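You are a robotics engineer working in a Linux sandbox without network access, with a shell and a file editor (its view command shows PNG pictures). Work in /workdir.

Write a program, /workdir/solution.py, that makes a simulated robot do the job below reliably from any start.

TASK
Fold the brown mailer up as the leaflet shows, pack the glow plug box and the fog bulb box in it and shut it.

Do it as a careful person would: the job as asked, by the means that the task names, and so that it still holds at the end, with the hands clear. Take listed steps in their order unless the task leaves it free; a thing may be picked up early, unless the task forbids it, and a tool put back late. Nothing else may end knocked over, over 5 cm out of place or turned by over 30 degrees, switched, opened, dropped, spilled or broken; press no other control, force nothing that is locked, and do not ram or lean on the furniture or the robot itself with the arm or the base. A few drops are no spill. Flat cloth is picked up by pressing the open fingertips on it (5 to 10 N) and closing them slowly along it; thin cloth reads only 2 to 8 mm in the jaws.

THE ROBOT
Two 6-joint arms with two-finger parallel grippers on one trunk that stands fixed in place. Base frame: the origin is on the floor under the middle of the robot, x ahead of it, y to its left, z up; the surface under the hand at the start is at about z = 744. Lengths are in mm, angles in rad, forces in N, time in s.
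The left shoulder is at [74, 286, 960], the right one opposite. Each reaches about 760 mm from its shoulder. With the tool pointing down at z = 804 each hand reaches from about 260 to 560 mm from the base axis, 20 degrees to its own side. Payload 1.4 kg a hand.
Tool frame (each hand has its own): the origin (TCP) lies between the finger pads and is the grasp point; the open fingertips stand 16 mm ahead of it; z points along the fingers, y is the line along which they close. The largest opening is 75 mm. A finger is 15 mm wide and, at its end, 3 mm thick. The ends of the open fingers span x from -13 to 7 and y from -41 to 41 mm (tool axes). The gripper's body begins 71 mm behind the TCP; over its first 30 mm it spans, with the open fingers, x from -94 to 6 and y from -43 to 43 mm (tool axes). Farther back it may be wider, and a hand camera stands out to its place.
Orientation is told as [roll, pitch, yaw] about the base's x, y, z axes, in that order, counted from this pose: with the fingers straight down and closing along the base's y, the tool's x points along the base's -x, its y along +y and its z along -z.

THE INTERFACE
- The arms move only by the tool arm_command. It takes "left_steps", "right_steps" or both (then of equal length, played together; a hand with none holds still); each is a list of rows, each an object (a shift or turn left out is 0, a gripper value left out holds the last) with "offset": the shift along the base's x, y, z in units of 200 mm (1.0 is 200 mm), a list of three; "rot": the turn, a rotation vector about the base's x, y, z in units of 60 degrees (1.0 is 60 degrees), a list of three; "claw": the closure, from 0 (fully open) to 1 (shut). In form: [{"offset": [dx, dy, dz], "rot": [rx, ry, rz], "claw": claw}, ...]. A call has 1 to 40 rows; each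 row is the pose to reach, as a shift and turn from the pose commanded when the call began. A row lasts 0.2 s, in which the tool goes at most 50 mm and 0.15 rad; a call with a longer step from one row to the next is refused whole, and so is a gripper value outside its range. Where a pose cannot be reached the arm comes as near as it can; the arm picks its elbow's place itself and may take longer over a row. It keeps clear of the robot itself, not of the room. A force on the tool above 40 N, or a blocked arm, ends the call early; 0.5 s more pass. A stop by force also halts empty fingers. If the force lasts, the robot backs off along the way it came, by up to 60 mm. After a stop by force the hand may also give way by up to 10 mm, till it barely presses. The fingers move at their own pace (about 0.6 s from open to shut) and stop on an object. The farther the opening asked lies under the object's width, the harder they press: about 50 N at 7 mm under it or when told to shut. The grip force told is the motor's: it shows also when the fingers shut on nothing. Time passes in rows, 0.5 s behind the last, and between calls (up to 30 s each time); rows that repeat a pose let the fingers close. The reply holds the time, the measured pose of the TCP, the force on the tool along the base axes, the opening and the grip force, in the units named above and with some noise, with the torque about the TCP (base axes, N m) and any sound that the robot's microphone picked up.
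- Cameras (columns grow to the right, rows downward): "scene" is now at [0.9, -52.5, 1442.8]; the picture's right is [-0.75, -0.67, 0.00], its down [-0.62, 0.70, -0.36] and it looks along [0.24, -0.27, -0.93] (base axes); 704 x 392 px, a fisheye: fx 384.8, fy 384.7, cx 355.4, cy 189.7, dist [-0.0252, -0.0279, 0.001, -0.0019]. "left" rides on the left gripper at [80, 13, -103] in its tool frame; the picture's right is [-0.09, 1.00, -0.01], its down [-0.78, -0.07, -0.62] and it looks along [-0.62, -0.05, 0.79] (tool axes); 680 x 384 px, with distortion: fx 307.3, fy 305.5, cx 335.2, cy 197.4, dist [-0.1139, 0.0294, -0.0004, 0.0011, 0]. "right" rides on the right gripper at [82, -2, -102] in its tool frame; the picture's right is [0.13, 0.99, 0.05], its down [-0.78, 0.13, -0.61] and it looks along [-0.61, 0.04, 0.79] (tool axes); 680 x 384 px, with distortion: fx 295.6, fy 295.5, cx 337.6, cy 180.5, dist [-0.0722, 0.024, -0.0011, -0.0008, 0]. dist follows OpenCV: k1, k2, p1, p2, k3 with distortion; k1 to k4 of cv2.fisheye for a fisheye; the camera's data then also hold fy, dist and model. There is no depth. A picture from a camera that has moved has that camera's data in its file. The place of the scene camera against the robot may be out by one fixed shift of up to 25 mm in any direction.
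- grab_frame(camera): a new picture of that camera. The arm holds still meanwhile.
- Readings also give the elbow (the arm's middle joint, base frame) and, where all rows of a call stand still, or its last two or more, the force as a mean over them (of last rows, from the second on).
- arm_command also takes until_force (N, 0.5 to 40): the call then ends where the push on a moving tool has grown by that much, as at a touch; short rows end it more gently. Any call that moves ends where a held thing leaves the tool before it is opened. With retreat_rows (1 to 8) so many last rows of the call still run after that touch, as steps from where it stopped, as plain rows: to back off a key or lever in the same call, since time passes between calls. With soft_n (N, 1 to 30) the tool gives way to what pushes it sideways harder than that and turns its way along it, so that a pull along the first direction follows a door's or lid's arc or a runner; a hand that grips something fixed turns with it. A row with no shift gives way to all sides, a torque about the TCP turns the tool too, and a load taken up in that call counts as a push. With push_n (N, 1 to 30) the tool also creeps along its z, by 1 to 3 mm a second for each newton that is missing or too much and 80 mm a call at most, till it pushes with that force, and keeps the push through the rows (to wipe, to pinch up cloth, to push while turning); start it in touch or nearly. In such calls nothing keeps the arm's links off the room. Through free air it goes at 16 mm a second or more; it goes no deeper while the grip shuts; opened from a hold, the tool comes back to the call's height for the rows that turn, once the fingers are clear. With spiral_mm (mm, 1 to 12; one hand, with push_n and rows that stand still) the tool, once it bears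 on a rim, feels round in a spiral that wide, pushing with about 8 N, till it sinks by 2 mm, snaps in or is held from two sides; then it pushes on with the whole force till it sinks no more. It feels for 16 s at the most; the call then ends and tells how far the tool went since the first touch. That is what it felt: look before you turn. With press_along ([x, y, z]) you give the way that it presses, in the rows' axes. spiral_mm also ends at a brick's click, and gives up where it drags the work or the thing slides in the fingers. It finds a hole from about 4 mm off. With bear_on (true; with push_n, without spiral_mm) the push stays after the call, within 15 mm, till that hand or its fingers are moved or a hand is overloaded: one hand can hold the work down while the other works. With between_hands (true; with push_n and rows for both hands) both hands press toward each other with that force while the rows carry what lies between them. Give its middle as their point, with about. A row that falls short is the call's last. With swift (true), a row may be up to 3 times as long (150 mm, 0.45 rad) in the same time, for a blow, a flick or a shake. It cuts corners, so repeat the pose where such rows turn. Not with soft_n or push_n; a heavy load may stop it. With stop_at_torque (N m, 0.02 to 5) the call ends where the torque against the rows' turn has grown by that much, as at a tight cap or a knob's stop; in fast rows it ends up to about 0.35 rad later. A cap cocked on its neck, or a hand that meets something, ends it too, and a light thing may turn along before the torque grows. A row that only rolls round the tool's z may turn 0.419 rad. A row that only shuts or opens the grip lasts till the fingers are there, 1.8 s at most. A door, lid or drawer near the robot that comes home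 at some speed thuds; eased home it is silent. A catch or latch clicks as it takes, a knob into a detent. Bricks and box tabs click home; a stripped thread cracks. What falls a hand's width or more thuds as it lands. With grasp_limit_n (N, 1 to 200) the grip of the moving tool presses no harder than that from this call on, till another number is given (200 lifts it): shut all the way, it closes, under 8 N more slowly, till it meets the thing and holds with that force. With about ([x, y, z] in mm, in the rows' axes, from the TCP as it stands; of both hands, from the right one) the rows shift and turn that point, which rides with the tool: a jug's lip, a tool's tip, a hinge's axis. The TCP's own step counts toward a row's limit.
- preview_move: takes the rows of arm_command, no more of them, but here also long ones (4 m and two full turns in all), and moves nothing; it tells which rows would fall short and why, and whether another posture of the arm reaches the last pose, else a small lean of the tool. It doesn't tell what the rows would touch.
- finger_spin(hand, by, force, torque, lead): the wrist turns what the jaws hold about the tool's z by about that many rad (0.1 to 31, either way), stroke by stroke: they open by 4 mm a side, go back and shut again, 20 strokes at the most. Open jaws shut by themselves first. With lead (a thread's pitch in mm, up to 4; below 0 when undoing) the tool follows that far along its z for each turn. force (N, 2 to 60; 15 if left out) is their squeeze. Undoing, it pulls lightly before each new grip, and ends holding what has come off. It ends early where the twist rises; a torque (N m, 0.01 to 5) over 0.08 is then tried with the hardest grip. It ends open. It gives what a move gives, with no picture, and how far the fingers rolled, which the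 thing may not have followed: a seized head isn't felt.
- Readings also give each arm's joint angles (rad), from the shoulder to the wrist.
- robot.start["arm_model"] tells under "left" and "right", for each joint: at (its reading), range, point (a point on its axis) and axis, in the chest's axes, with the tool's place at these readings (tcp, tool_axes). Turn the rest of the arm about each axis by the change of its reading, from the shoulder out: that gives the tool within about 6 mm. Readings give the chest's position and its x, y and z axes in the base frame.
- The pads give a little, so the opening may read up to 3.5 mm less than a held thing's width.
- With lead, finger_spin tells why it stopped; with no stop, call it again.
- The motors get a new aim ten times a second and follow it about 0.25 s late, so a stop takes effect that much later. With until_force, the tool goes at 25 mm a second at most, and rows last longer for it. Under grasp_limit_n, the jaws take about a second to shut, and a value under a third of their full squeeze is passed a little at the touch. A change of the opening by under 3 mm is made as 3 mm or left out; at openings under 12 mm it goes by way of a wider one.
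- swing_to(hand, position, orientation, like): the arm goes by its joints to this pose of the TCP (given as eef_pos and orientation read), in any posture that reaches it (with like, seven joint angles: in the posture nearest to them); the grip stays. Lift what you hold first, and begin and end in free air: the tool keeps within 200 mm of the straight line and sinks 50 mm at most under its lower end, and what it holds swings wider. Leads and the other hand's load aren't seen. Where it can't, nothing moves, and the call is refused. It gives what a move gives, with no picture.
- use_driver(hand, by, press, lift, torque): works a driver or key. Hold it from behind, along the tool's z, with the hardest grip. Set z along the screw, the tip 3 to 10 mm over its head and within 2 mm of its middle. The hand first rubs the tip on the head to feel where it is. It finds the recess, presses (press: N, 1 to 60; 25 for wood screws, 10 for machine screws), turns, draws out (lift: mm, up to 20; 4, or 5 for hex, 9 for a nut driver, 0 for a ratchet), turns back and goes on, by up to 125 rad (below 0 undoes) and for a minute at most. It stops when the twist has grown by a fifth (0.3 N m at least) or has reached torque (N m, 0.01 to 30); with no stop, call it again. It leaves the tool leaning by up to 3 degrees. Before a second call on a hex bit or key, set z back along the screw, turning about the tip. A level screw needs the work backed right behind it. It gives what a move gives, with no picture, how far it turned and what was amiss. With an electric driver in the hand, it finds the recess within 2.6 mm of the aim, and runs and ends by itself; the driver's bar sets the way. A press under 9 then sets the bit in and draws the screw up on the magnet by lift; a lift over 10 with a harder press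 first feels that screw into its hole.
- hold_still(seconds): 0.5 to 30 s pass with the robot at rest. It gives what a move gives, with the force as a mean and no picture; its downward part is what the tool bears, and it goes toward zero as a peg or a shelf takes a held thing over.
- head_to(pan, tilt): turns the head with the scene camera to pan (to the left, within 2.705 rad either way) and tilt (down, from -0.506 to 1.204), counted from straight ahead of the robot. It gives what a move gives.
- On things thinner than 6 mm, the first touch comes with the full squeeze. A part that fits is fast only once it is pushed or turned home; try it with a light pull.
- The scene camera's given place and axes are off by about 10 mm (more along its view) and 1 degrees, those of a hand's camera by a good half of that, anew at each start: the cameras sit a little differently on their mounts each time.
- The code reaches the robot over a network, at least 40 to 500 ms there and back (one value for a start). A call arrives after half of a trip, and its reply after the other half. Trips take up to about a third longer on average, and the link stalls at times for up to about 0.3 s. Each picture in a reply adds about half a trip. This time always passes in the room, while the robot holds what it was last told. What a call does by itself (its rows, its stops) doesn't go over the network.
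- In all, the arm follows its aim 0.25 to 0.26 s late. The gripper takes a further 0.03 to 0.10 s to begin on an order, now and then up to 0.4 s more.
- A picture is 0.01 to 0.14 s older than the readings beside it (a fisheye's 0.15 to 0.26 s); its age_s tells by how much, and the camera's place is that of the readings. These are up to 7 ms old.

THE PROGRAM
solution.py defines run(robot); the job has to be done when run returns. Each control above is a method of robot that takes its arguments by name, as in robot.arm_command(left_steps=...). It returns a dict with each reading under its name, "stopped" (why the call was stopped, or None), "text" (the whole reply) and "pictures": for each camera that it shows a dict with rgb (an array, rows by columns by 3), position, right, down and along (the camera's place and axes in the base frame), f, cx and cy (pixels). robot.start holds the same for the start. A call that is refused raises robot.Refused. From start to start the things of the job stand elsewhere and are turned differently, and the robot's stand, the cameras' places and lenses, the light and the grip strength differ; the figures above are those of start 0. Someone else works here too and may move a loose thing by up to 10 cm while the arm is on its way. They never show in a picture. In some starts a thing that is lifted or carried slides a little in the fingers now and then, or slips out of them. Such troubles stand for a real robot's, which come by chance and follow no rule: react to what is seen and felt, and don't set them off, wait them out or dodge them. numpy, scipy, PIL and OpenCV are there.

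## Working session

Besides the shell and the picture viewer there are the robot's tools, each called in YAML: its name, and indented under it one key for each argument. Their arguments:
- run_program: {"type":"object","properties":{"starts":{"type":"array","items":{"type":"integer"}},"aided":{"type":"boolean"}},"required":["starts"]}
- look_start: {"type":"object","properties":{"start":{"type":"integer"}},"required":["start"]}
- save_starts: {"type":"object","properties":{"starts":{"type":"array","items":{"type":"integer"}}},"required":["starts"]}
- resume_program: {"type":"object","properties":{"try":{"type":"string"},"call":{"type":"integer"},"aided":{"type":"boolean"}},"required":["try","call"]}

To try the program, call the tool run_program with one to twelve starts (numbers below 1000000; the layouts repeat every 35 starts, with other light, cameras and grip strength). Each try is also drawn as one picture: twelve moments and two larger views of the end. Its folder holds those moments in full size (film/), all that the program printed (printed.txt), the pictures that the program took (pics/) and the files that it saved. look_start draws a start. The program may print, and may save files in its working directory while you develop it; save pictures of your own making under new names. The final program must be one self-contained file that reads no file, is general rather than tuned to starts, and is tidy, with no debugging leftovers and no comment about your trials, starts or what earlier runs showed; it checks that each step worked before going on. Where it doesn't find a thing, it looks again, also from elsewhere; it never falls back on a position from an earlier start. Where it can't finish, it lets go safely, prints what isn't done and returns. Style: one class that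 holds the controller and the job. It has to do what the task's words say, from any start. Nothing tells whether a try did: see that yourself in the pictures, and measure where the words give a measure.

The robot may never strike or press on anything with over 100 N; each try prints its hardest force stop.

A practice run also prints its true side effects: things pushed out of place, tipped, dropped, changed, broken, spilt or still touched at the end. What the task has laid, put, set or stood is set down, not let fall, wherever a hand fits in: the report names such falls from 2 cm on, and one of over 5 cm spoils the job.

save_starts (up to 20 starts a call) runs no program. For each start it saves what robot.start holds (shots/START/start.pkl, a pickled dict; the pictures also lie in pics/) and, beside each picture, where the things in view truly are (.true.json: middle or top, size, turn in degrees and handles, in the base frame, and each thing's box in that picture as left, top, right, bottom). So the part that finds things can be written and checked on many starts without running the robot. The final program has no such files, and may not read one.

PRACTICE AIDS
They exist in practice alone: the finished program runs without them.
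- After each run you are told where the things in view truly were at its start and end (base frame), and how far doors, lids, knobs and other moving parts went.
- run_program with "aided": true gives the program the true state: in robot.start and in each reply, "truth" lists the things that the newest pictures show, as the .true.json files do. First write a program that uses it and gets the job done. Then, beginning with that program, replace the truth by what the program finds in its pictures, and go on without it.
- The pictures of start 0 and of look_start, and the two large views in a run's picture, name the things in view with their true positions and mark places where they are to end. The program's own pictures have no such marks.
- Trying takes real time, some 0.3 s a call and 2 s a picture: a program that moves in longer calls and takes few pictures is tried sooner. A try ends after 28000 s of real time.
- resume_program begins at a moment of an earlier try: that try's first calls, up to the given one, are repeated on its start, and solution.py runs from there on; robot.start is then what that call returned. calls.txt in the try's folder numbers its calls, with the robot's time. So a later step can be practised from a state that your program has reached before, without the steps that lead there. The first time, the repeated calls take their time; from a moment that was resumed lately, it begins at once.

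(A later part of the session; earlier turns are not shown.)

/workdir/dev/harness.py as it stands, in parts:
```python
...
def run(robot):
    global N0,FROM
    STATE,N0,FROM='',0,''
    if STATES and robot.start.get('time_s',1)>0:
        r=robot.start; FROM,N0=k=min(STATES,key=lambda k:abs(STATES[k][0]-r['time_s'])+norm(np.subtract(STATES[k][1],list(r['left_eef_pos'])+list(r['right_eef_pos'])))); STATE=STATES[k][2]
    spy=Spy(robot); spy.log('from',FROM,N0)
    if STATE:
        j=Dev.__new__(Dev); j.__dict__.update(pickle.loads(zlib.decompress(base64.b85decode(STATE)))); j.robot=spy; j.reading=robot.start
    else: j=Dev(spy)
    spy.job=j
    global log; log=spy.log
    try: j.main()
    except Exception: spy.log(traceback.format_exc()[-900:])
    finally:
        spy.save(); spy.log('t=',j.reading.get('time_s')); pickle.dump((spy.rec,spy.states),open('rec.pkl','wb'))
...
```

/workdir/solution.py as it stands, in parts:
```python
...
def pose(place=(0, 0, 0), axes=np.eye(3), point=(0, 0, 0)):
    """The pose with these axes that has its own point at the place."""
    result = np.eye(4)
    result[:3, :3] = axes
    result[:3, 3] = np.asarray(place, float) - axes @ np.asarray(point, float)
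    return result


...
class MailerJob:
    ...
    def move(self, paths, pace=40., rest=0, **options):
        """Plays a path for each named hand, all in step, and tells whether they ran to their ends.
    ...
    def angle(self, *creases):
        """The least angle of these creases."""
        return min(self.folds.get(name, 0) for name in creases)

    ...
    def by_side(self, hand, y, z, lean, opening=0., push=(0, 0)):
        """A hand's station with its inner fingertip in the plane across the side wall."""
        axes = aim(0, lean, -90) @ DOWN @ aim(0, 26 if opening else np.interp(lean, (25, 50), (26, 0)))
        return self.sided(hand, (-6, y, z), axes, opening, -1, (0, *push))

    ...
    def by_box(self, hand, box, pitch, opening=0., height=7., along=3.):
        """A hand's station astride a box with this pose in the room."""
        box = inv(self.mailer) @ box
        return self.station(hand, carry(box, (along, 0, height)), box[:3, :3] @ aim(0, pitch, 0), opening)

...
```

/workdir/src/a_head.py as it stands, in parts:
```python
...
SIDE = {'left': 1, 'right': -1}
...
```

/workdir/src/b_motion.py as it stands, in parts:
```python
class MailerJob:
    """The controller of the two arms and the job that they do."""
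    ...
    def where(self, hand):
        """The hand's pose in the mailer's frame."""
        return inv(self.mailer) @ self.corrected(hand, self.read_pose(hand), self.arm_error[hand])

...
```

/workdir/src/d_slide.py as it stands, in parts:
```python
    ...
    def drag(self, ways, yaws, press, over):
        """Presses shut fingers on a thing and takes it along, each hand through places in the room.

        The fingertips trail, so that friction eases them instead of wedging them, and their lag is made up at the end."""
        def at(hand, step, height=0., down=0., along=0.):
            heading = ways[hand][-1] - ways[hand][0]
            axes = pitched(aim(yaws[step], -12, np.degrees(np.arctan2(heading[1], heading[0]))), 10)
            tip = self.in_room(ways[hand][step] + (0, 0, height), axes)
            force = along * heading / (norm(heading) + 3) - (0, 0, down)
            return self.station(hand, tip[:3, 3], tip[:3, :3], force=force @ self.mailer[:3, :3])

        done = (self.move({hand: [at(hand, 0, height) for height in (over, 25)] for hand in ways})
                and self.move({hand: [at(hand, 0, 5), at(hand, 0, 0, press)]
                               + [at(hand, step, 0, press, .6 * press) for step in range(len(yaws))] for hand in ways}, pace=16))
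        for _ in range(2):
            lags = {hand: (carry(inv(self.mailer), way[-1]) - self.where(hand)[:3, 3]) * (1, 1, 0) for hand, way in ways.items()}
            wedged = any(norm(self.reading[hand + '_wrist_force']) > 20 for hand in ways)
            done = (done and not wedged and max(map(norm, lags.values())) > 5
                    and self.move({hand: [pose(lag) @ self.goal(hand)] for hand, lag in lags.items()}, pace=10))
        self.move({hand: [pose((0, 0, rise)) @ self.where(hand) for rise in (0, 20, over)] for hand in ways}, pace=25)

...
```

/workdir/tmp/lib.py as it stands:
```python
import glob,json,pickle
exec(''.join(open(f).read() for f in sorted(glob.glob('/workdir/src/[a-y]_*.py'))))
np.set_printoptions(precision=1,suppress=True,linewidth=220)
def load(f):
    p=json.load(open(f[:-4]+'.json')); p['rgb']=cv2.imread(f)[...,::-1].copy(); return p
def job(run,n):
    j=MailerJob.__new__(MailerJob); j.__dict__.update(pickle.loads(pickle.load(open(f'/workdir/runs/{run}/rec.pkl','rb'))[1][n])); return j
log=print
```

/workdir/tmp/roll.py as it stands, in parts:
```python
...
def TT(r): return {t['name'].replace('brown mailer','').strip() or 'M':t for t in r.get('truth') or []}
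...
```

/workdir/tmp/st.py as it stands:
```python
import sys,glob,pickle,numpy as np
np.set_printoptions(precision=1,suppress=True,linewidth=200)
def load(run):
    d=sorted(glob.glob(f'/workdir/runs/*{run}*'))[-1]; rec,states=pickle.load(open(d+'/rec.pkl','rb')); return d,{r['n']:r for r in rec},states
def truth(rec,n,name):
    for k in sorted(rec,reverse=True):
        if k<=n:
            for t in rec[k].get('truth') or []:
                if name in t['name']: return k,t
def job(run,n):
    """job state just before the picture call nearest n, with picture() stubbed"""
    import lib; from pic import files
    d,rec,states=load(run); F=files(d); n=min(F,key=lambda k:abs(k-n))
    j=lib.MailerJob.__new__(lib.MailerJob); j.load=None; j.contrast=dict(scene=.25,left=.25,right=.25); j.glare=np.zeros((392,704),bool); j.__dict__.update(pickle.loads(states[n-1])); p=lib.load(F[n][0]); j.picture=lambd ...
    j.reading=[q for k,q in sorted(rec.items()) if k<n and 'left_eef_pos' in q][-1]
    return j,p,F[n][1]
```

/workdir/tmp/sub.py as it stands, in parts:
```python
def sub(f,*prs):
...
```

```bash
cd /workdir && cat src/g_lid.py src/h_job.py src/z_run.py; cat dev/final.py; cat tmp/efull.py; cat tmp/sum.sh; cat tmp/sub.py
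```

```text
    # ---------------------------------------------------------------------------------------- lid
    def by_lid(self, hand, point, tilt, opening=0., finger=0, force=(0, 0, 0), swing=(0, 0, 0), panel='lid'):
        """A hand's station astride the plane of the lid or of a part of it, with point and force as on the flat blank."""
        card = panel_poses({**self.folds, 'left wing': self.angle(hand + ' wing')})[panel.replace('right', 'left')]
        place = carry(card, np.add(point, (0, 0, CARD / 2)))
        axes = card[:3, :3] @ turn(np.radians(swing)) @ pitched(aim(-90, tilt, -90), -90)
        return self.sided(hand, place, axes, opening, finger, card[:3, :3] @ force, lowest=False)

    def grip_lid(self, hand):
        self.move({hand: [self.by_lid(hand, (190, 165, 0), 52, 50), self.by_lid(hand, LID_GRIP, 72, 50)]})
        self.move({hand: [self.by_lid(hand, LID_GRIP, 72, opening) for opening in (50, 35, 20, 0, 0)]})
        self.require_card(hand, 'lid')
        self.turn_lid([hand], LID_GRIP)

    def turn_lid(self, hands, spot, angle=4.):
        """Sets the lid about upright with the hands that hold it, and bears the mailer down on the table."""
        self.folds['lid'], press = angle, 15 / len(hands)
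        self.move({hand: [self.by_lid(hand, spot, 70, force=(-press * cos(angle), 0, press * sin(angle)))] for hand in hands}, pace=12)

    def twist(self, hand, panel):
        """Starts the crease of a wing or the flap by turning it in the jaws, which doesn't push the mailer about."""
        spot, end = (245, 62, 0) if panel == 'flap' else (168, 108, 0), 70

        def at(angle, opening=0., out=0.):
            self.folds[panel] = angle
            return self.by_lid(hand, np.add(spot, (out / 3, out, 0)), 66, opening, panel=panel)

        self.look_again()
        start = self.angle(panel)
        if start > 40:
            return
        self.move({hand: [at(start, 44, out) for out in (60, 0)]})
        self.move({hand: [at(start, opening) for opening in (44, 20, 0, 0)]})
        self.require_card(hand, panel)
        self.move({hand: [at(angle) for angle in np.linspace(start, end, 8)]}, pace=20)
        self.move({hand: [at(angle) for angle in np.linspace(end, .45 * end, 5)]}, pace=10)
        self.move({hand: [at(.45 * end, 30, out) for out in (0, 0, 50)]}, pace=25)

    def over_crease(self, hand, panel, angle, radius, push=0., gap=0.):
        """A hand's station with its near finger on a wing or the flap, and its far finger behind the lid."""
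        off = gap + np.interp(angle, (0, 90, 180), (5, 4, 1.5))
        out, inward = radius * cos(angle) + off * sin(angle), radius * sin(angle) - off * cos(angle)
        opening = max(0, inward + np.interp(angle, (110, 150, 180), (16, 6, -2)))
        along, across = -push * sin(angle) * (angle < 150), push * max(cos(angle - 10), 0)
        if panel == 'flap':
            return self.by_lid(hand, (220 + out, 0, inward), 38, opening, -1, (along, 0, across))
        return self.by_lid(hand, (WING_GRIP[0], 86.7 + out, inward), 68, opening, -1, (0, along, across))

    def crease(self, hand, panel):
        """Folds a wing flat onto the lid. The flap is bent less, as its spring has to keep the mailer shut."""
        (push, end), start = (4, 130) if panel == 'flap' else (2.5, 180), self.folds[panel]
        self.move({hand: [self.over_crease(hand, panel, start, radius, gap=20) for radius in (65, 32)]})
        self.move({hand: [self.over_crease(hand, panel, angle, 31, push) for angle in np.linspace(start, 110, 8)]}, pace=8)
        self.move({hand: [self.over_crease(hand, panel, angle, 29, push) for angle in range(120, end + 1, 10)]},
                  pace=10, rest=3, grasp_limit_n=15)
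        self.folds[panel] = min(end, 172)
        self.require_card(hand, panel, 2)

    def ease(self, panels):
        """Lets wings or the flap spring back slowly, and leaves."""
        self.move({hand: [self.over_crease(hand, panel, angle, 25) for angle in np.linspace(self.folds[panel] - 12, 55, 11)]
                   + [self.over_crease(hand, panel, 55, 25, gap=40)] for hand, panel in panels.items()}, pace=10, grasp_limit_n=200)
        self.folds.update({panel: .53 * self.folds[panel] for panel in panels.values()})
        self.move({hand: [self.by_lid(hand, (265 if panel == 'flap' else 180, 165, -5), 48)]
                   for hand, panel in panels.items()})

    def fold_lid(self):
        """Bends in the tuck flap and both wings, while one hand or the other holds the lid."""
        fresh = self.angle('left wing') < 70
        if fresh:
            self.grip_lid('right')
            if self.angle('flap') < 52:
                self.twist('left', 'flap')
                self.crease('left', 'flap')
                self.ease({'left': 'flap'})
                self.look_again()
                require(self.angle('flap') > 50, 'the tuck flap does not stay bent')
            self.locked['flap'] = 64
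            self.twist('left', 'left wing')
        self.crease('left', 'left wing')
        self.turn_lid(['left'], WING_GRIP)
        if fresh:
            self.move({'right': [self.by_lid('right', spot, 72, 40) for spot in (LID_GRIP, LID_GRIP, (170, 165, 0))]}, pace=25)
        self.twist('right', 'right wing')
        self.crease('right', 'right wing')
        self.turn_lid(SIDE, WING_GRIP)
        self.ease({hand: hand + ' wing' for hand in SIDE})
        self.look()
        require(self.angle('left wing', 'right wing') > 78, 'the wings do not stay bent')

    def square_wing(self, hand):
        """Pushes a wing that has stayed too far in back out."""
        axes = pitched(aim(-90, 12, -90), 38)
        self.move({hand: [self.sided(hand, (x, y, 125), axes) for x, y in ((-30, 165), (-25, 58))]})
        self.move({hand: [self.sided(hand, (x, y, 125), axes) for x, y in ((24, 58), (24, 79), (24, 79), (24, 68), (-30, 68))]}, pace=12)
        self.move({hand: [self.sided(hand, (-40, 165, 150), axes)]})
        self.folds[hand + ' wing'] = 86
        self.look()

    def over_corner(self, rise, angle, press=0., gap=0.):
        """The left hand's station astride the corner of lid and flap, with the lid at a rise from the level."""
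        pitch, outward = np.interp(rise, (20, 90), (36, -2)), np.array([sin(rise), 0, cos(rise)])
        near, corner = (on_panel('flap', (x, 0, -gap), 90, 90 - rise, bend) for x, bend in ((250, angle), (220, 0)))
        near -= 4 * np.array([sin(pitch), 0, -cos(pitch)])
        force = press * (min(3.5, sin(rise) / max(cos(rise), .1)) * np.cross((0, 1, 0), outward) - outward)
        opening = (corner - near) @ outward / sin(rise + pitch) + np.interp(angle, (102, 118), (9, 0))
        return self.station('left', near, pitched(aim(-90, 30, -90), pitch), opening, -1, force, lowest=False)

    def on_lid(self, rise, press, pitch=12., opening=62., off=0.):
        """The left hand's station with its far finger on the lid."""
        place = on_panel('lid', (190, 0, -4 - off), 90, 90 - rise)
        return self.station('left', place, pitched(aim(-90, 30, -90), pitch), opening, 1, (0, 0, -press), lowest=False)

    def shut_lid(self):
        """Wedges the lid's corner into the jaws, which bends the flap in, steers it behind the front wall and presses."""
        for hand in SIDE:
            if self.angle(hand + ' wing') > 98 and self.angle('lid') < 10:
                self.square_wing(hand)
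        start, flap = max(90 - self.angle('lid'), 30), self.angle('flap')
        above, opening = self.over_corner(start, flap, gap=12)
        self.move({'left': [(pose((0, y, z)) @ above, opening) for y, z in ((150, 35), (0, 35), (0, 0))]})
        self.move({'left': [self.over_corner(start, angle, press) for angle, press in np.linspace((flap, 0), (118, 2), 6)]}, pace=7)
        self.move({'left': [self.over_corner(rise, 120, 2) for rise in np.linspace(start, 18, 12)]}, pace=7)
        self.move({'left': [self.on_lid(17, 3, 20, 44), self.on_lid(15, 4)]}, pace=8)
        self.move({'left': [self.on_lid(rise, press) for rise, press in ((8, 6), (0, 6), (0, 12), (0, 12), (0, 0))]
                   + [self.on_lid(0, 0, off=25)]}, pace=6)
        self.folds['lid'] = 90
        self.withdraw('left')
        self.park()
        self.look(flap=90)
        self.move({'left': [self.sided('left', (0, 170, 140), aim(-90, 10, -90), OPEN)]}, rest=1)
        self.look('left', flap=90)     # a lid that stands ajar only shows from the side
        self.park()
        require(self.angle('lid') > 82, 'the lid does not stay shut')


    # ------------------------------------------------------------------------------------ the job
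    def get_bearings(self):
        self.find_blank()
        require(self.calibrate() and self.survey(), 'the cameras do not agree on where the mailer lies')

    def let_go(self):
        """Sets down a box that is still held, opens the hands and draws them back out of the work."""
        self.reading = self.robot.hold_still(seconds=1)
        for kind, hand in self.packers.items():
            if self.load and hand == self.load[0]:
                self.withdraw(hand)
                self.set_aside(hand, kind)
        for hand in SIDE:
            tip, opening = self.where(hand), np.clip(self.width(hand) + 10, 34, OPEN)
            if norm(tip[:3, 3] * (1, 1.3, 1)) < 290:
                self.move({hand: [(tip, opening)] * 3 + [tip @ pose((0, 0, -90))]}, pace=20)
            self.park(hand)

    def attempt(self, *actions):
        """Does a step, and begins it anew after a setback."""
        for tries_left in reversed(range(TRIES)):
            try:
                for action in actions:
                    action()
                return
            except (Failure, self.robot.Refused) as setback:
                print(f'Setback: {setback}.')
                log('SETBACK', setback)  # DEV
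                for _ in range(2):
                    with suppress(Failure, self.robot.Refused):
                        self.let_go()
                        break
                require(tries_left, setback)

    def steps(self):
        steps = {'raise the front wall': self.raise_front,
                 'raise the back wall': self.raise_back,
                 'set the back wall upright': self.set_back,
                 **{f'fold the {hand} ears in': partial(self.fold_ears, hand) for hand in SIDE},
                 'roll the left wall': self.roll_left_side,
                 'roll the right wall': self.roll_right_side,
                 **{f'pack the {kind}': partial(self.pack, kind) for kind in (FOG, GLOW)},
                 'fold wings and tuck flap': self.fold_lid,
                 'shut the lid': self.shut_lid}
        return {'find the mailer': [self.get_bearings], 'make room': [self.make_room],
                **{name: [self.arrange, action] for name, action in steps.items()}}

    def do(self):
        steps = self.steps()
        for name in list(steps):
            try:
                self.attempt(*steps[name])
            except Failure:
                print('Not done: ' + ', '.join(steps) + '.')
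                return
            del steps[name]
        print('The mailer is folded, packed and shut.')


def run(robot):
    MailerJob(robot).do()
# writes the final solution.py (or, with "log", one with the harness's logging round it)
import glob,re,py_compile
src=''.join(open(f).read() for f in sorted(glob.glob('/workdir/src/[a-z]_*.py')))
open('/workdir/solution.py','w').write(re.sub(r'.*# DEV\n','',src)); py_compile.compile('/workdir/solution.py',doraise=True)
class Dev(MailerJob):
    def main(s): s.go()
# sum.sh RUN : setbacks, stops, unreachable poses, worst look per start
cd /workdir; for d in runs/$1_*; do echo "${d##*start}: $(grep -o ' u0\.[0-9]*' $d/log.txt | sort | tail -1) $(grep -c '^LEAN' $d/log.txt)lean $(tail -1 $d/log.txt) $(awk '/^[0-9]+ /{n=$1} /SETBACK|UNREACH|Traceback/{if($1 n!=p)printf "| %s %s ",n,substr($0,1,55); p=$1 n} /force on the tool passed|blocked|would meet/{printf "| %s stop ",n}' $d/log.txt | cut -c1-300)"; done
def sub(f,*prs):
    import glob; f=glob.glob('/workdir/src/'+f+'*')[0]; s=open(f).read()
    for a,b in zip(prs[::2],prs[1::2]):
        if isinstance(a,tuple):
            i=s.index(a[0]); j=s.index(a[1],i+1) if a[1] else len(s); s=s[:i]+b+s[j:]
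        else:
            assert a in s,a; s=s.replace(a,b)
    open(f,'w').write(s)
```

```bash
cd /workdir && cat tmp/roll.py | head -40; python3 tmp/roll.py 099 100 2>&1 | cut -c1-260 | head -70
```

```text
# table of the first left roll in runs
import sys; sys.path[:0]=['/workdir/dev','/workdir/tmp']
from light import *
import st
from types import SimpleNamespace as NS
def TT(r): return {t['name'].replace('brown mailer','').strip() or 'M':t for t in r.get('truth') or []}
def rows(d,pat,offs,nth=0):
    L=[l for l in open(d+'/log.txt') if re.search(pat,l)]
    if len(L)<=nth: return
    n0=int(L[nth].split()[0]); _,rec,states=st.load(d.split('/')[-1])
    for k in offs:
        j=MailerJob.__new__(MailerJob); j.__dict__.update(pickle.loads(states[n0+k])); j.reading=r=rec[n0+k]; T=TT(r)
        try: M=j.t2w@pose((0,0,-tpose(T)[2,3]))@tpose(T)
        except Exception: M=np.full((4,4),np.nan)
        yield k,j,r,T,M
if __name__=='__main__':
  import warnings; warnings.simplefilter('ignore')
  for d in sorted(sum((glob.glob(f'/workdir/runs/{r}*') for r in sys.argv[1:]),[])):
    o=[]
    for k,j,r,T,M in rows(d,r' l\(-1?\d 8\d 3\d\)',(0,1,2,3)):
        A=lambda n:'%4.1f'%T[n]['now'] if n in T else '  - '
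        p=np.linalg.solve(np.nan_to_num(M) if np.isfinite(M).all() else j.mailer,j.mailer@j.where('left'))[:3,3]
        if k==0: o.append('B%s F%s e%s %s t%s'%tuple(map(A,('back wall','front wall','left back ear','left front ear','left wall top'))))
        if k==1: o.append('t%s w%.1f x%3.0f z%2.0f'%(A('left wall top'),r['left_gripper_width'],p[0],p[2]))
        if k==2: o.append('B%s F%s'%tuple(map(A,('back wall','front wall'))))
        if k==3: o.append('B%s F%s t%s i%s w%.0f z%2.0f c%d'%(*map(A,('back wall','front wall','left wall top','left inner wall')),r['left_gripper_width'],p[2],r['text'].count('click')))
    if o: print(d[-11:].replace('start',''),' | '.join(o))
099_40 B89.5 F87.7 e93.8 93.7 t98.9 | t69.2 w8.4 x-10 z11 | B89.5 F87.4 | B89.5 F87.0 t73.7 i106.5 w16 z 5 c0
099_42 B89.5 F89.4 e90.5 91.8 t99.1 | t68.8 w8.3 x -1 z15 | B89.4 F89.2 | B89.5 F89.1 t85.8 i94.8 w14 z 9 c2
099_44 B  -  F88.3 e90.9 90.6 t98.7 | t75.7 w18.0 x -3 z13 | B87.7 F87.3 | B87.6 F86.6 t71.8 i108.4 w8 z14 c0
099_48 B  -  F88.4 e89.8 91.2 t99.1 | t75.2 w8.4 x -2 z14 | B88.9 F83.1 | B89.0 F83.4 t82.5 i98.1 w15 z 9 c2
099_61 B87.1 F87.2 e90.9 92.0 t97.9 | t73.5 w17.3 x -6 z12 | B86.9 F87.1 | B86.9 F86.1 t70.9 i109.2 w8 z13 c0
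099_63 B  -  F86.6 e89.6 91.3 t94.5 | t69.3 w8.5 x -2 z15 | B84.8 F85.5 | B85.0 F85.2 t83.3 i97.3 w16 z 9 c2
099_64 B24.6 F33.0 e 0.2  0.0 t-0.0 | t-0.0 w0.0 x-26 z 6 | B27.3 F33.0 | B27.3 F33.0 t-0.0 i-0.0 w0 z116 c0
099_66 B88.6 F87.2 e90.5   -  t98.2 | t73.3 w18.2 x -1 z12 | B88.5 F87.0 | B88.4 F85.8 t70.8 i109.4 w8 z14 c0
099_68 B88.9 F89.1 e90.4   -  t99.3 | t75.7 w17.8 x -1 z14 | B88.8 F89.0 | B88.8 F86.7 t69.9 i110.2 w8 z14 c0
00_210 B87.7 F87.9 e90.2 91.3 t98.8 | t70.4 w8.4 x -3 z14 | B87.6 F86.2 | B87.8 F85.7 t85.0 i95.6 w16 z 8 c2
00_211 B  -  F86.8 e91.4 91.6 t98.7 | t74.3 w17.6 x -1 z11 | B86.6 F86.7 | B86.5 F86.2 t69.8 i110.4 w8 z14 c0
00_212 B82.1 F86.9 e90.4 93.2 t76.4 | t68.4 w8.4 x -1 z14 | B82.5 F86.7 | B82.8 F86.4 t74.6 i105.6 w14 z 7 c0
00_213 B  -  F87.7 e91.4 91.2 t99.3 | t76.1 w8.4 x -3 z14 | B88.8 F83.0 | B88.9 F83.5 t83.9 i96.7 w16 z 8 c2
00_214 B  -  F88.7 e90.2 90.9 t98.8 | t72.6 w15.5 x -1 z11 | B86.5 F88.5 | B86.4 F86.4 t75.3 i105.0 w8 z14 c0
00_216 B  -  F87.4 e89.9 90.7 t98.2 | t72.5 w8.6 x -4 z14 | B86.2 F83.0 | B86.4 F83.3 t82.6 i98.0 w16 z 9 c2
00_218 B  -  F87.6 e90.7 91.1 t98.7 | t73.9 w17.4 x -6 z10 | B87.0 F87.5 | B87.0 F86.6 t71.1 i109.1 w8 z13 c0
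00_239 B86.3 F87.3 e90.2 90.7 t98.5 | t70.9 w8.3 x -3 z14 | B86.2 F85.2 | B86.3 F84.1 t83.1 i97.5 w15 z 8 c2
00_242 B88.6 F88.0 e90.2   -  t98.3 | t70.9 w8.5 x -1 z16 | B88.6 F86.5 | B88.7 F86.0 t83.9 i96.6 w17 z 9 c2
100_65 B88.7 F88.5 e90.7 91.8 t98.7 | t70.9 w17.2 x -7 z13 | B88.5 F88.2 | B88.5 F87.3 t72.8 i107.5 w8 z13 c0
```

```bash
cd /workdir && cat tmp/st.py; grep -n "" runs/100_start212/log.txt | sed -n '1,3p' | cut -c1-300; awk '/LOOK|look/' runs/100_start212/log.txt | sed -n '22,30p' | cut -c1-300
```

```text
import sys,glob,pickle,numpy as np
np.set_printoptions(precision=1,suppress=True,linewidth=200)
def load(run):
    d=sorted(glob.glob(f'/workdir/runs/*{run}*'))[-1]; rec,states=pickle.load(open(d+'/rec.pkl','rb')); return d,{r['n']:r for r in rec},states
def truth(rec,n,name):
    for k in sorted(rec,reverse=True):
        if k<=n:
            for t in rec[k].get('truth') or []:
                if name in t['name']: return k,t
def job(run,n):
    """job state just before the picture call nearest n, with picture() stubbed"""
    import lib; from pic import files
    d,rec,states=load(run); F=files(d); n=min(F,key=lambda k:abs(k-n))
    j=lib.MailerJob.__new__(lib.MailerJob); j.load=None; j.contrast=dict(scene=.25,left=.25,right=.25); j.glare=np.zeros((392,704),bool); j.__dict__.update(pickle.loads(states[n-1])); p=lib.load(F[n][0]); j.picture=lambda c:p
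    j.reading=[q for k,q in sorted(rec.items()) if k<n and 'left_eef_pos' in q][-1]
    return j,p,F[n][1]
1:from  0
2:# 0 find the mailer @ 0
3:1 l(-170 400 218) e(2.2 0.7 -1.4) F(1 -0 1) w75 r(-170 -400 218) e(-0.1 -1.2 0.8) F(1 0 1) w75 M(77 58 6|8/0) 
180 look (433 2|1) u0.00 back:62 rfe:91 rbe:89
191 look (434 2|1) u0.00 front:48 lo:42 ro:44
192 look (434 2|1) u0.00
197 look (433 -2|1) u0.00 front:87
202 look (437 -5|1) u0.00 front:90 back:82
209 look (437 -3|1) u0.00 ERR(0 3|-0) back:89
224 look (442 -6|-1) u0.00 front:83 back:82 lid:-13 flap:3
238 look (444 -3|-2) u0.00 ERR left top:8 back:88 lbe:90 lo:90 ro:34 lt:88 li:91
239 look (444 -3|-2) u0.00 ERR left top:8
```

```bash
cd /workdir && cat > tmp/ease.py <<'E'
import sys; sys.path[:0]=['/workdir/dev','/workdir/tmp']
from light import *
import st
from roll import TT
for d in sorted(sum((glob.glob(f'/workdir/runs/{r}*') for r in sys.argv[1:]),[])):
    _,rec,states=st.load(d.split('/')[-1])
    L=[l for l in open(d+'/log.txt')]
    i=[k for k,l in enumerate(L) if l.startswith('# 7')]
    if not i: continue
    looks=[int(l.split()[0]) for l in L[i[0]:] if ' look ' in l][:6]
    def J(n):
        j=MailerJob.__new__(MailerJob); j.__dict__.update(pickle.loads(states[n])); j.reading=rec[n]; return j
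    o=[]
    def tb(n,name='back wall'):
        T=TT(rec[n]); return T[name]['now'] if name in T else np.nan
    for n in looks[2:5]:
        o.append('%d: %.1f/%.1f'%(n,J(n+1).seen_folds.get('back'),tb(n)))
    a,b=looks[3],looks[4]
    zs=[]
    for n in range(a+6,b):
        j=J(n)
        if 'right_eef_pos' in rec[n]: zs.append('%.1f(%.0f,%.0f)'%(j.where('right')[2,3],tb(n),tb(n,'front wall')))
    print(d[-11:].replace('start',''),' | '.join(o),' '.join(zs))
E
python3 tmp/ease.py 099 100 2>&1 | cut -c1-260
```

```text
099_40 290: 85.1/80.3 | 297: 95.3/92.3 | 311: 87.9/89.5 6.7(92,91) 6.6(92,91) 9.2(92,90) 10.7(91,90) 11.2(91,89) 12.2(90,88) 11.7(90,88) 11.7(90,88)
099_42 189: 78.5/79.2 | 195: 92.2/91.9 | 211: 88.3/89.6 7.4(92,92) 7.3(92,92) 9.9(92,92) 11.0(91,91) 11.3(91,91) 11.3(91,91) 11.9(91,91) 13.1(90,90) 11.3(90,90) 11.5(90,90)
099_44 196: 81.8/79.6 | 202: 94.5/nan | 217: 87.7/89.1 6.5(92,92) 6.5(92,92) 9.2(92,91) 10.1(91,91) 10.7(91,91) 11.7(90,90) 12.7(89,89) 11.3(89,88) 11.5(89,88)
099_48 206: 80.3/79.5 | 213: 92.6/92.4 | 227: 88.2/89.1 6.9(92,92) 6.9(92,92) 9.8(92,92) 10.9(91,91) 11.9(90,90) 13.3(89,88) 12.3(89,88) 12.5(89,88)
099_61 218: 78.6/79.3 | 224: 92.2/91.2 | 238: 86.7/87.1 6.7(91,91) 6.6(91,91) 9.3(91,91) 11.2(89,90) 12.0(89,89) 13.4(87,87) 12.2(87,87) 12.4(87,87)
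099_63 229: 80.9/79.2 | 236: 92.3/89.7 | 250: 83.9/84.9 6.4(89,92) 6.3(89,92) 9.2(89,91) 11.0(88,90) 11.8(87,89) 14.1(85,87) 13.0(85,87) 13.1(85,87)
099_66 239: 80.2/79.2 | 246: 94.1/92.4 | 259: 87.4/88.7 7.6(92,91) 7.5(92,91) 9.6(92,91) 11.9(90,89) 13.2(89,87) 12.3(89,87) 12.5(89,87)
099_68 240: 81.0/79.7 | 247: 94.1/91.9 | 261: 87.1/89.0 7.4(92,92) 7.3(92,92) 10.0(91,92) 10.9(91,92) 12.0(90,91) 13.5(89,89) 12.5(89,89) 12.7(89,89)
00_210 188: 81.5/79.5 | 195: 94.6/91.6 | 209: 86.8/87.7 6.4(91,92) 6.3(91,92) 9.6(91,91) 10.8(90,90) 12.0(89,89) 12.8(88,88) 11.9(88,88) 12.1(88,88)
00_211 226: 81.1/79.3 | 233: 93.3/91.4 | 246: 85.8/86.7 8.3(91,92) 8.2(91,92) 11.6(90,90) 14.0(88,88) 15.1(87,87) 14.0(87,87) 14.2(87,87)
00_212 202: 81.8/79.5 | 209: 89.3/86.9 | 224: 81.9/82.1 7.7(87,91) 7.6(87,91) 10.2(86,91) 12.0(85,89) 12.4(84,89) 13.2(84,88) 14.6(82,87) 13.6(82,87) 13.8(82,87)
00_213 208: 80.1/79.8 | 215: 93.4/92.4 | 229: 87.4/89.0 6.4(92,91) 6.3(92,91) 8.7(92,91) 10.5(90,89) 11.3(90,88) 11.9(89,88) 11.2(89,88) 11.4(89,88)
00_214 209: 81.2/79.2 | 216: 92.5/89.3 | 231: 86.0/86.6 7.6(89,91) 7.5(89,91) 10.7(89,91) 12.5(88,90) 12.6(87,90) 13.2(87,89) 13.8(87,89) 12.4(87,89) 12.6(87,89)
00_216 203: 81.5/79.0 | 210: 92.7/90.1 | 225: 84.9/86.4 7.1(90,91) 7.0(90,91) 10.1(90,91) 11.1(89,90) 12.5(88,89) 13.1(87,88) 13.6(86,88) 12.2(86,88) 12.4(86,88)
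00_218 195: 80.8/78.8 | 202: 93.3/nan | 217: 85.9/87.2 6.7(91,92) 6.6(91,92) 9.5(90,91) 11.5(89,90) 11.6(89,90) 12.3(88,88) 13.2(87,88) 11.9(87,88) 12.0(87,88)
00_239 235: 79.7/79.1 | 242: 92.1/90.1 | 257: 85.5/86.4 7.2(90,91) 7.1(90,91) 10.5(89,90) 11.3(89,90) 11.6(89,90) 13.2(87,88) 14.0(86,88) 13.0(86,87) 13.1(86,87)
00_242 235: 79.3/79.4 | 242: 92.5/92.4 | 257: 87.1/88.6 6.6(92,92) 6.5(92,92) 9.1(92,92) 10.5(91,90) 10.9(91,90) 11.6(90,89) 13.1(89,88) 11.2(89,88) 11.4(89,88)
100_65 222: 82.2/79.6 | 229: 94.7/92.0 | 242: 89.2/88.7 8.2(92,92) 8.1(92,92) 10.7(91,91) 11.9(91,91) 14.0(89,89) 13.0(89,89) 13.2(89,88)
```

```bash
cd /workdir && cat > tmp/desc.py <<'E'
import sys; sys.path[:0]=['/workdir/dev','/workdir/tmp']
from light import *
import st
for d in sorted(sum((glob.glob(f'/workdir/runs/{r}*') for r in sys.argv[1:]),[])):
    _,rec,states=st.load(d.split('/')[-1]); o=[]
    def J(n):
        j=MailerJob.__new__(MailerJob); j.__dict__.update(pickle.loads(states[n])); j.reading=rec[n]; return j
    for n in sorted(rec):
        if n+1 in rec and n in states and 'left_eef_pos' in rec[n] and 'left_eef_pos' in rec[n+1]:
            for h in SIDE:
                if rec[n][h+'_gripper_width']>70 and rec[n+1][h+'_gripper_width']<55 and J(n).where(h)[2,3]<45 and n+1 in states and J(n+1).opening[h]==0:
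                    o.append('%d:%.0f(F%.0f)'%(n,J(n).where(h)[2,3],rec[n][h+'_wrist_force'][2]))
    print(d[-11:].replace('start',''),' '.join(o))
E
python3 tmp/desc.py 099 100 2>&1 | cut -c1-200; grep -n "force on the tool" runs/100_start212/log.txt runs/100_start214/log.txt | cut -c1-300
```

```text
099_40 48:11(F1) 101:11(F2) 350:6(F1) 368:8(F1)
099_42 36:9(F0) 250:11(F0) 268:11(F1)
099_44 36:10(F0) 255:9(F1) 273:10(F1)
099_48 38:11(F1) 264:11(F1) 284:11(F1) 298:11(F1)
099_61 36:11(F1) 49:11(F1) 277:7(F1) 295:7(F1)
099_63 36:11(F1) 49:12(F1) 287:9(F0) 305:10(F1)
099_64 36:11(F0) 49:11(F1)
099_65 
099_66 36:10(F1) 49:10(F1) 297:10(F0) 315:10(F1)
099_68 47:10(F1) 60:10(F1) 300:10(F1) 318:9(F2)
00_210 36:12(F1) 246:11(F1) 264:10(F0)
00_211 36:11(F2) 284:10(F1) 302:9(F0)
00_212 36:12(F1) 49:12(F1) 264:9(F-0) 282:8(F2)
00_213 36:10(F-0) 49:11(F2) 267:11(F0) 285:10(F2)
00_214 36:11(F0) 49:11(F0) 269:10(F1) 287:9(F2) 299:11(F1)
00_216 36:11(F2) 49:11(F2) 262:10(F0) 280:10(F1)
00_218 36:12(F1) 256:10(F1) 274:10(F1)
00_239 36:11(F2) 49:11(F2) 294:11(F2) 312:10(F1)
00_242 47:11(F1) 60:9(F-0) 294:12(F2) 312:11(F0)
100_65 49:13(F1) 62:11(F2) 281:10(F2) 299:11(F1)
runs/100_start212/log.txt:234:253 r(-7 -95 16) e(9.1 19.3 -4.5) F(-2 -2 -1) w22 M(4 21 3|-1/0) B=89 F=89 lfe=90 liw=99 lwt=80 L=-9 rbe=90 rfe=90 riw=92 row=90 rwt=88 !! stopped in row 3 (right hand): the force on the tool passed its limit at 40 N (the readings are from after the stop); the commanded
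runs/100_start214/log.txt:217:239 l(-7 95 16) e(8.2 -22.9 -5.3) F(-2 1 2) w22 M(12 -29 1|1/0) B=88 F=86 lbe=90 lfe=90 liw=94 low=90 lwt=85 row=30 !! stopped in row 3 (left hand): the force on the tool passed its limit at 40 N (the readings are from after the stop); the commanded pose is now the mea
```

```bash
cd /workdir && cp -r src tmp/src_100 && cd tmp && cat > ed.py <<'E'
from sub import sub
sub('f_', """        self.move({hand: [self.by_box(hand, box, pitch, opening, height) for height in (above, 7)]}, pace=20)
""", """        over, down = (self.by_box(hand, box, pitch, opening, height) for height in (above, 7))
        if not self.move({hand: [over, down]}, pace=20) or self.where(hand)[2, 3] > 19:     # a finger is on top of it
            self.move({hand: [over]}, pace=20)
            return False
""")
sub('e_', """            self.move({hand: [self.by_side(hand, *stage)
                              for stage in ((100, 17, -16, 22), (92, 15, -10, 26), (91, 13, 0, 24), (95, 13, 0))]}, pace=12, rest=2)
""", """            eased = pose((0, 0, 3)) @ self.where(hand), 24
            self.move({hand: [eased, self.by_side(hand, 91, 13, 0, 24), self.by_side(hand, 95, 13, 0)]}, pace=12, rest=2)
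""",
"tip, heights = self.where(hand), []", "tip, heights, rise = self.where(hand), [], np.interp(self.angle('back'), (90, 92.5), (-1, 3))",
"heights[0] + 3:", "heights[0] + rise:")
E
python3 ed.py && cd .. && python3 dev/final.py && awk 'length>120{n++} END{print n, NR}' solution.py && python3 - <<'E'
import ast,re
s=open('/workdir/solution.py').read(); t=ast.parse(s)
names=[n.name for n in ast.walk(t) if isinstance(n,(ast.FunctionDef,ast.ClassDef))]+[x.id for n in t.body if isinstance(n,ast.Assign) for tt in n.targets for x in ast.walk(tt) if isinstance(x,ast.Name)]
for n in names:
    if len(re.findall(r'\b'+n+r'\b',s))<2: print('unused',n)
for n in ast.walk(t):
    if isinstance(n,ast.FunctionDef):
        used={x.id for b in n.body for x in ast.walk(b) if isinstance(x,ast.Name) and isinstance(x.ctx,ast.Load)}
        for a in n.args.args:
            if a.arg not in used: print('arg',n.name,a.arg)
        for x in {x.id for b in n.body for x in ast.walk(b) if isinstance(x,ast.Name) and isinstance(x.ctx,ast.Store)}-used-{'_'}: print('var',n.name,x)
for a in set(re.findall(r'self\.(\w+)',s)):
    if len(re.findall(r'self\.'+a+r'\b',s))<2 and 'def '+a not in s: print('attr',a)
E
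awk 'length>120{print FNR": "length}' solution.py | tr '\n' ' '
```

```text
52 1672
unused run
unused __init__
220: 125 385: 121 438: 127 445: 126 477: 127 499: 126 504: 135 509: 142 635: 129 719: 130 753: 123 762: 129 806: 131 811: 124 815: 129 828: 131 833: 126 876: 122 886: 129 888: 129 901: 135 929: 125 935: 124 958: 131 1010: 122 1041: 121 1052: 141 1106: 131 1147: 130 1168: 130 1204: 128 1234: 126 1264: 122 1266: 128 1277: 129 1280: 154 1282: 121 1313: 124 1367: 131 1380: 141 1406: 121 1443: 125 1451: 137 1479: 122 1494: 135 1529: 123 1537: 124 1538: 132 1559: 127 1571: 137 1591: 122 1598: 132 
```

```bash
cd /workdir && awk 'length>120 && !/# DEV$/{print FILENAME":"FNR":"$0}' src/*.py | sed 's#src/##' | sed 's/\.py//'
```

```text
a_head:220:STATE_NUDGE = np.array([1.5, 1.5, .6] + [{'back': .5, 'lid': .7, 'outer': 1}.get(name.split()[-1], 2.5) for name in CREASES])
a_head:385:            vivid = np.percentile(light[core], 80) > 125 and np.median(strength[around]) < .7 * np.median(strength[core])
a_track:16:    return np.float32(np.clip(2 * warmth / level - .5, 0, 1)), np.float32(np.clip(.5 + .7 * np.log((light + 5) / usual), 0, 1))
a_track:23:    pixels = np.split(np.nan_to_num(project(picture, camera, np.vstack(corners))), np.cumsum([len(slab) for slab in corners]))
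a_track:55:        pixel = project(picture, camera, (*state[:2], 30)) + corner + [wide[axis].start - tight[axis].start for axis in (1, 0)]
a_track:77:        card, shade = cv2.split(cv2.GaussianBlur((np.float32(drawn) / 255 - seen) * known[..., None], (0, 0), blur)[::2, ::2])
a_track:82:        return (differences(state, shaded(state), 1.2) ** 2).sum() + SURPRISE * np.log1p(((state - expected) / STATE_DOUBT) ** 2).sum()
a_track:87:        slopes = np.array([(differences(state + nudge * unit, colours, blur) - differences(state - nudge * unit, colours, blur)) / (2 * nudge)
b_motion:112:            tracks = {hand: np.insert(track, long + 1, (track[long] + track[long + 1]) / 2, 0) for hand, track in tracks.items()}
c_calib:23:        for card, yaw in product([np.pad(np.float32(likely & (warmth > least)), half) for least in (.06, .13)], range(0, 360, 3)):
c_calib:57:            self.move({hand: [self.in_room(shift + np.multiply(place, (1, sign, 1)), aim(sign * yaw, tilt, sign * toward))]
c_calib:66:            self.contrast[hand] = np.nanmedian([blank_contrast(picture, camera) for picture, (camera, _) in zip(pictures, fits)])
c_calib:110:        mask = cv2.fillPoly(np.zeros(picture['rgb'].shape[:2], np.uint8), [np.int32(project(picture, self.scene_camera, beam))], 1)
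c_calib:115:            for ends in (((*tip[:3, 3], self.opening[hand] / 2 + 12), body), (body, wrist), (camera, wrist), (joint, joint),
c_calib:119:                    cv2.circle(mask, np.int32(pixel), int(picture['f'] * radius / norm(place - self.scene_camera[:3, 3])), 1, -1)
c_calib:132:            cv2.fillPoly(known, [np.int32(project(picture, self.mount[by], FINGER_OUTLINE * (1, side, 1))) for side in (1, -1)], 0)
c_calib:137:        expected, unchanged = (np.array([*self.mailer[:2, 3], yaw_of(self.mailer), *(folds.get(name, 0) for name in CREASES)])
d_slide:5:        The fingertips trail, so that friction eases them instead of wedging them, and their lag is made up at the end."""
d_slide:15:                               + [at(hand, step, 0, press, .6 * press) for step in range(len(yaws))] for hand in ways}, pace=16))
d_slide:17:            lags = {hand: (carry(inv(self.mailer), way[-1]) - self.where(hand)[:3, 3]) * (1, 1, 0) for hand, way in ways.items()}
d_slide:30:        corners = carry(mailer, np.vstack([carry(poses[name], np.c_[panel[3], 0 * panel[3][:, 0]]) for name, panel in PANELS.items()]))
d_slide:58:        places[-1] += (places[-1] - places[-2]) * 6 / strokes * np.interp(strokes, (0, 7, 50), (0, 8, 26))     # fingers slip
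d_slide:64:        return norm((self.mailer - target)[:2, 3] / (14, 20)) < slack and abs(yaw_of(inv(self.mailer) @ target)) < 5 * slack
d_slide:87:        self.move({hand: [(pose((0, 0, rise)) @ self.where(hand), OPEN) for rise in (0, 0, 0, 0, 60)]}, pace=25, grasp_limit_n=200)
e_fold:8:        self.move({hand: [self.sided(hand, (*spot, CARD), axes, force=(0, 0, -push)) for push in (0, 3, force)]}, pace=10)
e_fold:39:            self.move({'right': [(pose(by) @ tip, 60) for by in ((-10, -60, 90), (-10, -20, 55), (0, -20, 0))]}, pace=25)
e_fold:50:        self.move({'right': [self.sided('right', place, aim(0, 10, -90), 60, 1) for place in ((-80, 135, 52), (-84, 156, 30), (-84, 156, 6))]
e_fold:104:        self.move({'left': [self.under_flap(angle, min(12, angle - 5), 1.5) for angle in np.linspace(start + 4, 80, 15)]}, pace=16)
e_fold:145:        self.move({hand: [self.by_wall(hand, self.angle('front'), 32 if stays_up else 40, up) for up in (0, 0, 45, 70)]}, pace=16)
e_fold:166:            self.move({'left': [self.behind_flap('left', angle, (angle - 70) / 5) for angle in np.linspace(135, 68, 9)]}, pace=12)
e_fold:202:        self.move({hand: [behind(start, gap=20)] + [behind(angle, 1.5) for angle in np.linspace(start + 10, end, 14)]}, pace=10)
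e_fold:232:        self.move({hand: [self.on_side(hand, angle) for angle in (70, 50, 25)] + [self.on_side(hand, 25, reach=88)]}, pace=20)
e_fold:262:            self.move({hand: [self.on_side(hand, angle, reach=reach) for angle, reach in ((35, 98), (22, 88), (22, 22))]})
e_fold:264:            self.move({hand: [self.on_side(hand, 90, *stage) for stage in np.linspace((12, 3.5, 19), (130, 2, 35), 9)]}, pace=8)
e_fold:275:        """Leans the squeezing jaws, which drives the inner half down, till its tabs have clicked into the floor and sit home."""
e_fold:278:            self.move({hand: [self.by_side(hand, y, 13, -lean, push=(0, -12)) for y, lean in ((95, 0), (95, 0), (110, 7), (115, 26), (115, 26))]}, pace=6)
e_fold:280:            self.move({hand: [eased, self.by_side(hand, 91, 13, 0, 24), self.by_side(hand, 95, 13, 0)]}, pace=12, rest=2)
e_fold:311:            lifted = self.station(hand, carry(tip, (-1.5, 0, 0)) + (0, 0, 4), tip[:3, :3], force=(0, 0, pull), lowest=False)
f_pack:12:                box, scaled, miss = fit_box(picture, eye, patch, flat_pose(x, y, level + unseen, yaw), size - (0, 0, .85 * unseen),
f_pack:26:            self.move({hand: [self.in_room((x, y * sign, self.mailer[2, 3] + 180), aim(yaw * sign))] for hand, sign in SIDE.items()}, rest=1)
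f_pack:52:        """Has a close look at a box, and picks it up gently or else draws it nearer. Tells whether it is in the jaws."""
f_pack:90:        self.move({hand: [pose((0, 0, 70)) @ self.goal(hand), self.sided(hand, (-20, 230, 90), aim(0, BOX_PITCH[kind], 0))]})
f_pack:98:        self.move({hand: [over(places[0], height) for height in (35, 8, 3)] + [over(places[-1], height) for height in (3, -2)]}, pace=10)
g_lid:3:        """A hand's station astride the plane of the lid or of a part of it, with point and force as on the flat blank."""
g_lid:18:        self.move({hand: [self.by_lid(hand, spot, 70, force=(-press * cos(angle), 0, press * sin(angle)))] for hand in hands}, pace=12)
g_lid:53:        self.move({hand: [self.over_crease(hand, panel, angle, 31, push) for angle in np.linspace(start, 110, 8)]}, pace=8)
g_lid:61:        self.move({hand: [self.over_crease(hand, panel, angle, 25) for angle in np.linspace(self.folds[panel] - 12, 55, 11)]
g_lid:62:                   + [self.over_crease(hand, panel, 55, 25, gap=40)] for hand, panel in panels.items()}, pace=10, grasp_limit_n=200)
g_lid:83:            self.move({'right': [self.by_lid('right', spot, 72, 40) for spot in (LID_GRIP, LID_GRIP, (170, 165, 0))]}, pace=25)
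g_lid:95:        self.move({hand: [self.sided(hand, (x, y, 125), axes) for x, y in ((24, 58), (24, 79), (24, 79), (24, 68), (-30, 68))]}, pace=12)
g_lid:115:        """Wedges the lid's corner into the jaws, which bends the flap in, steers it behind the front wall and presses."""
g_lid:122:        self.move({'left': [self.over_corner(start, angle, press) for angle, press in np.linspace((flap, 0), (118, 2), 6)]}, pace=7)
```

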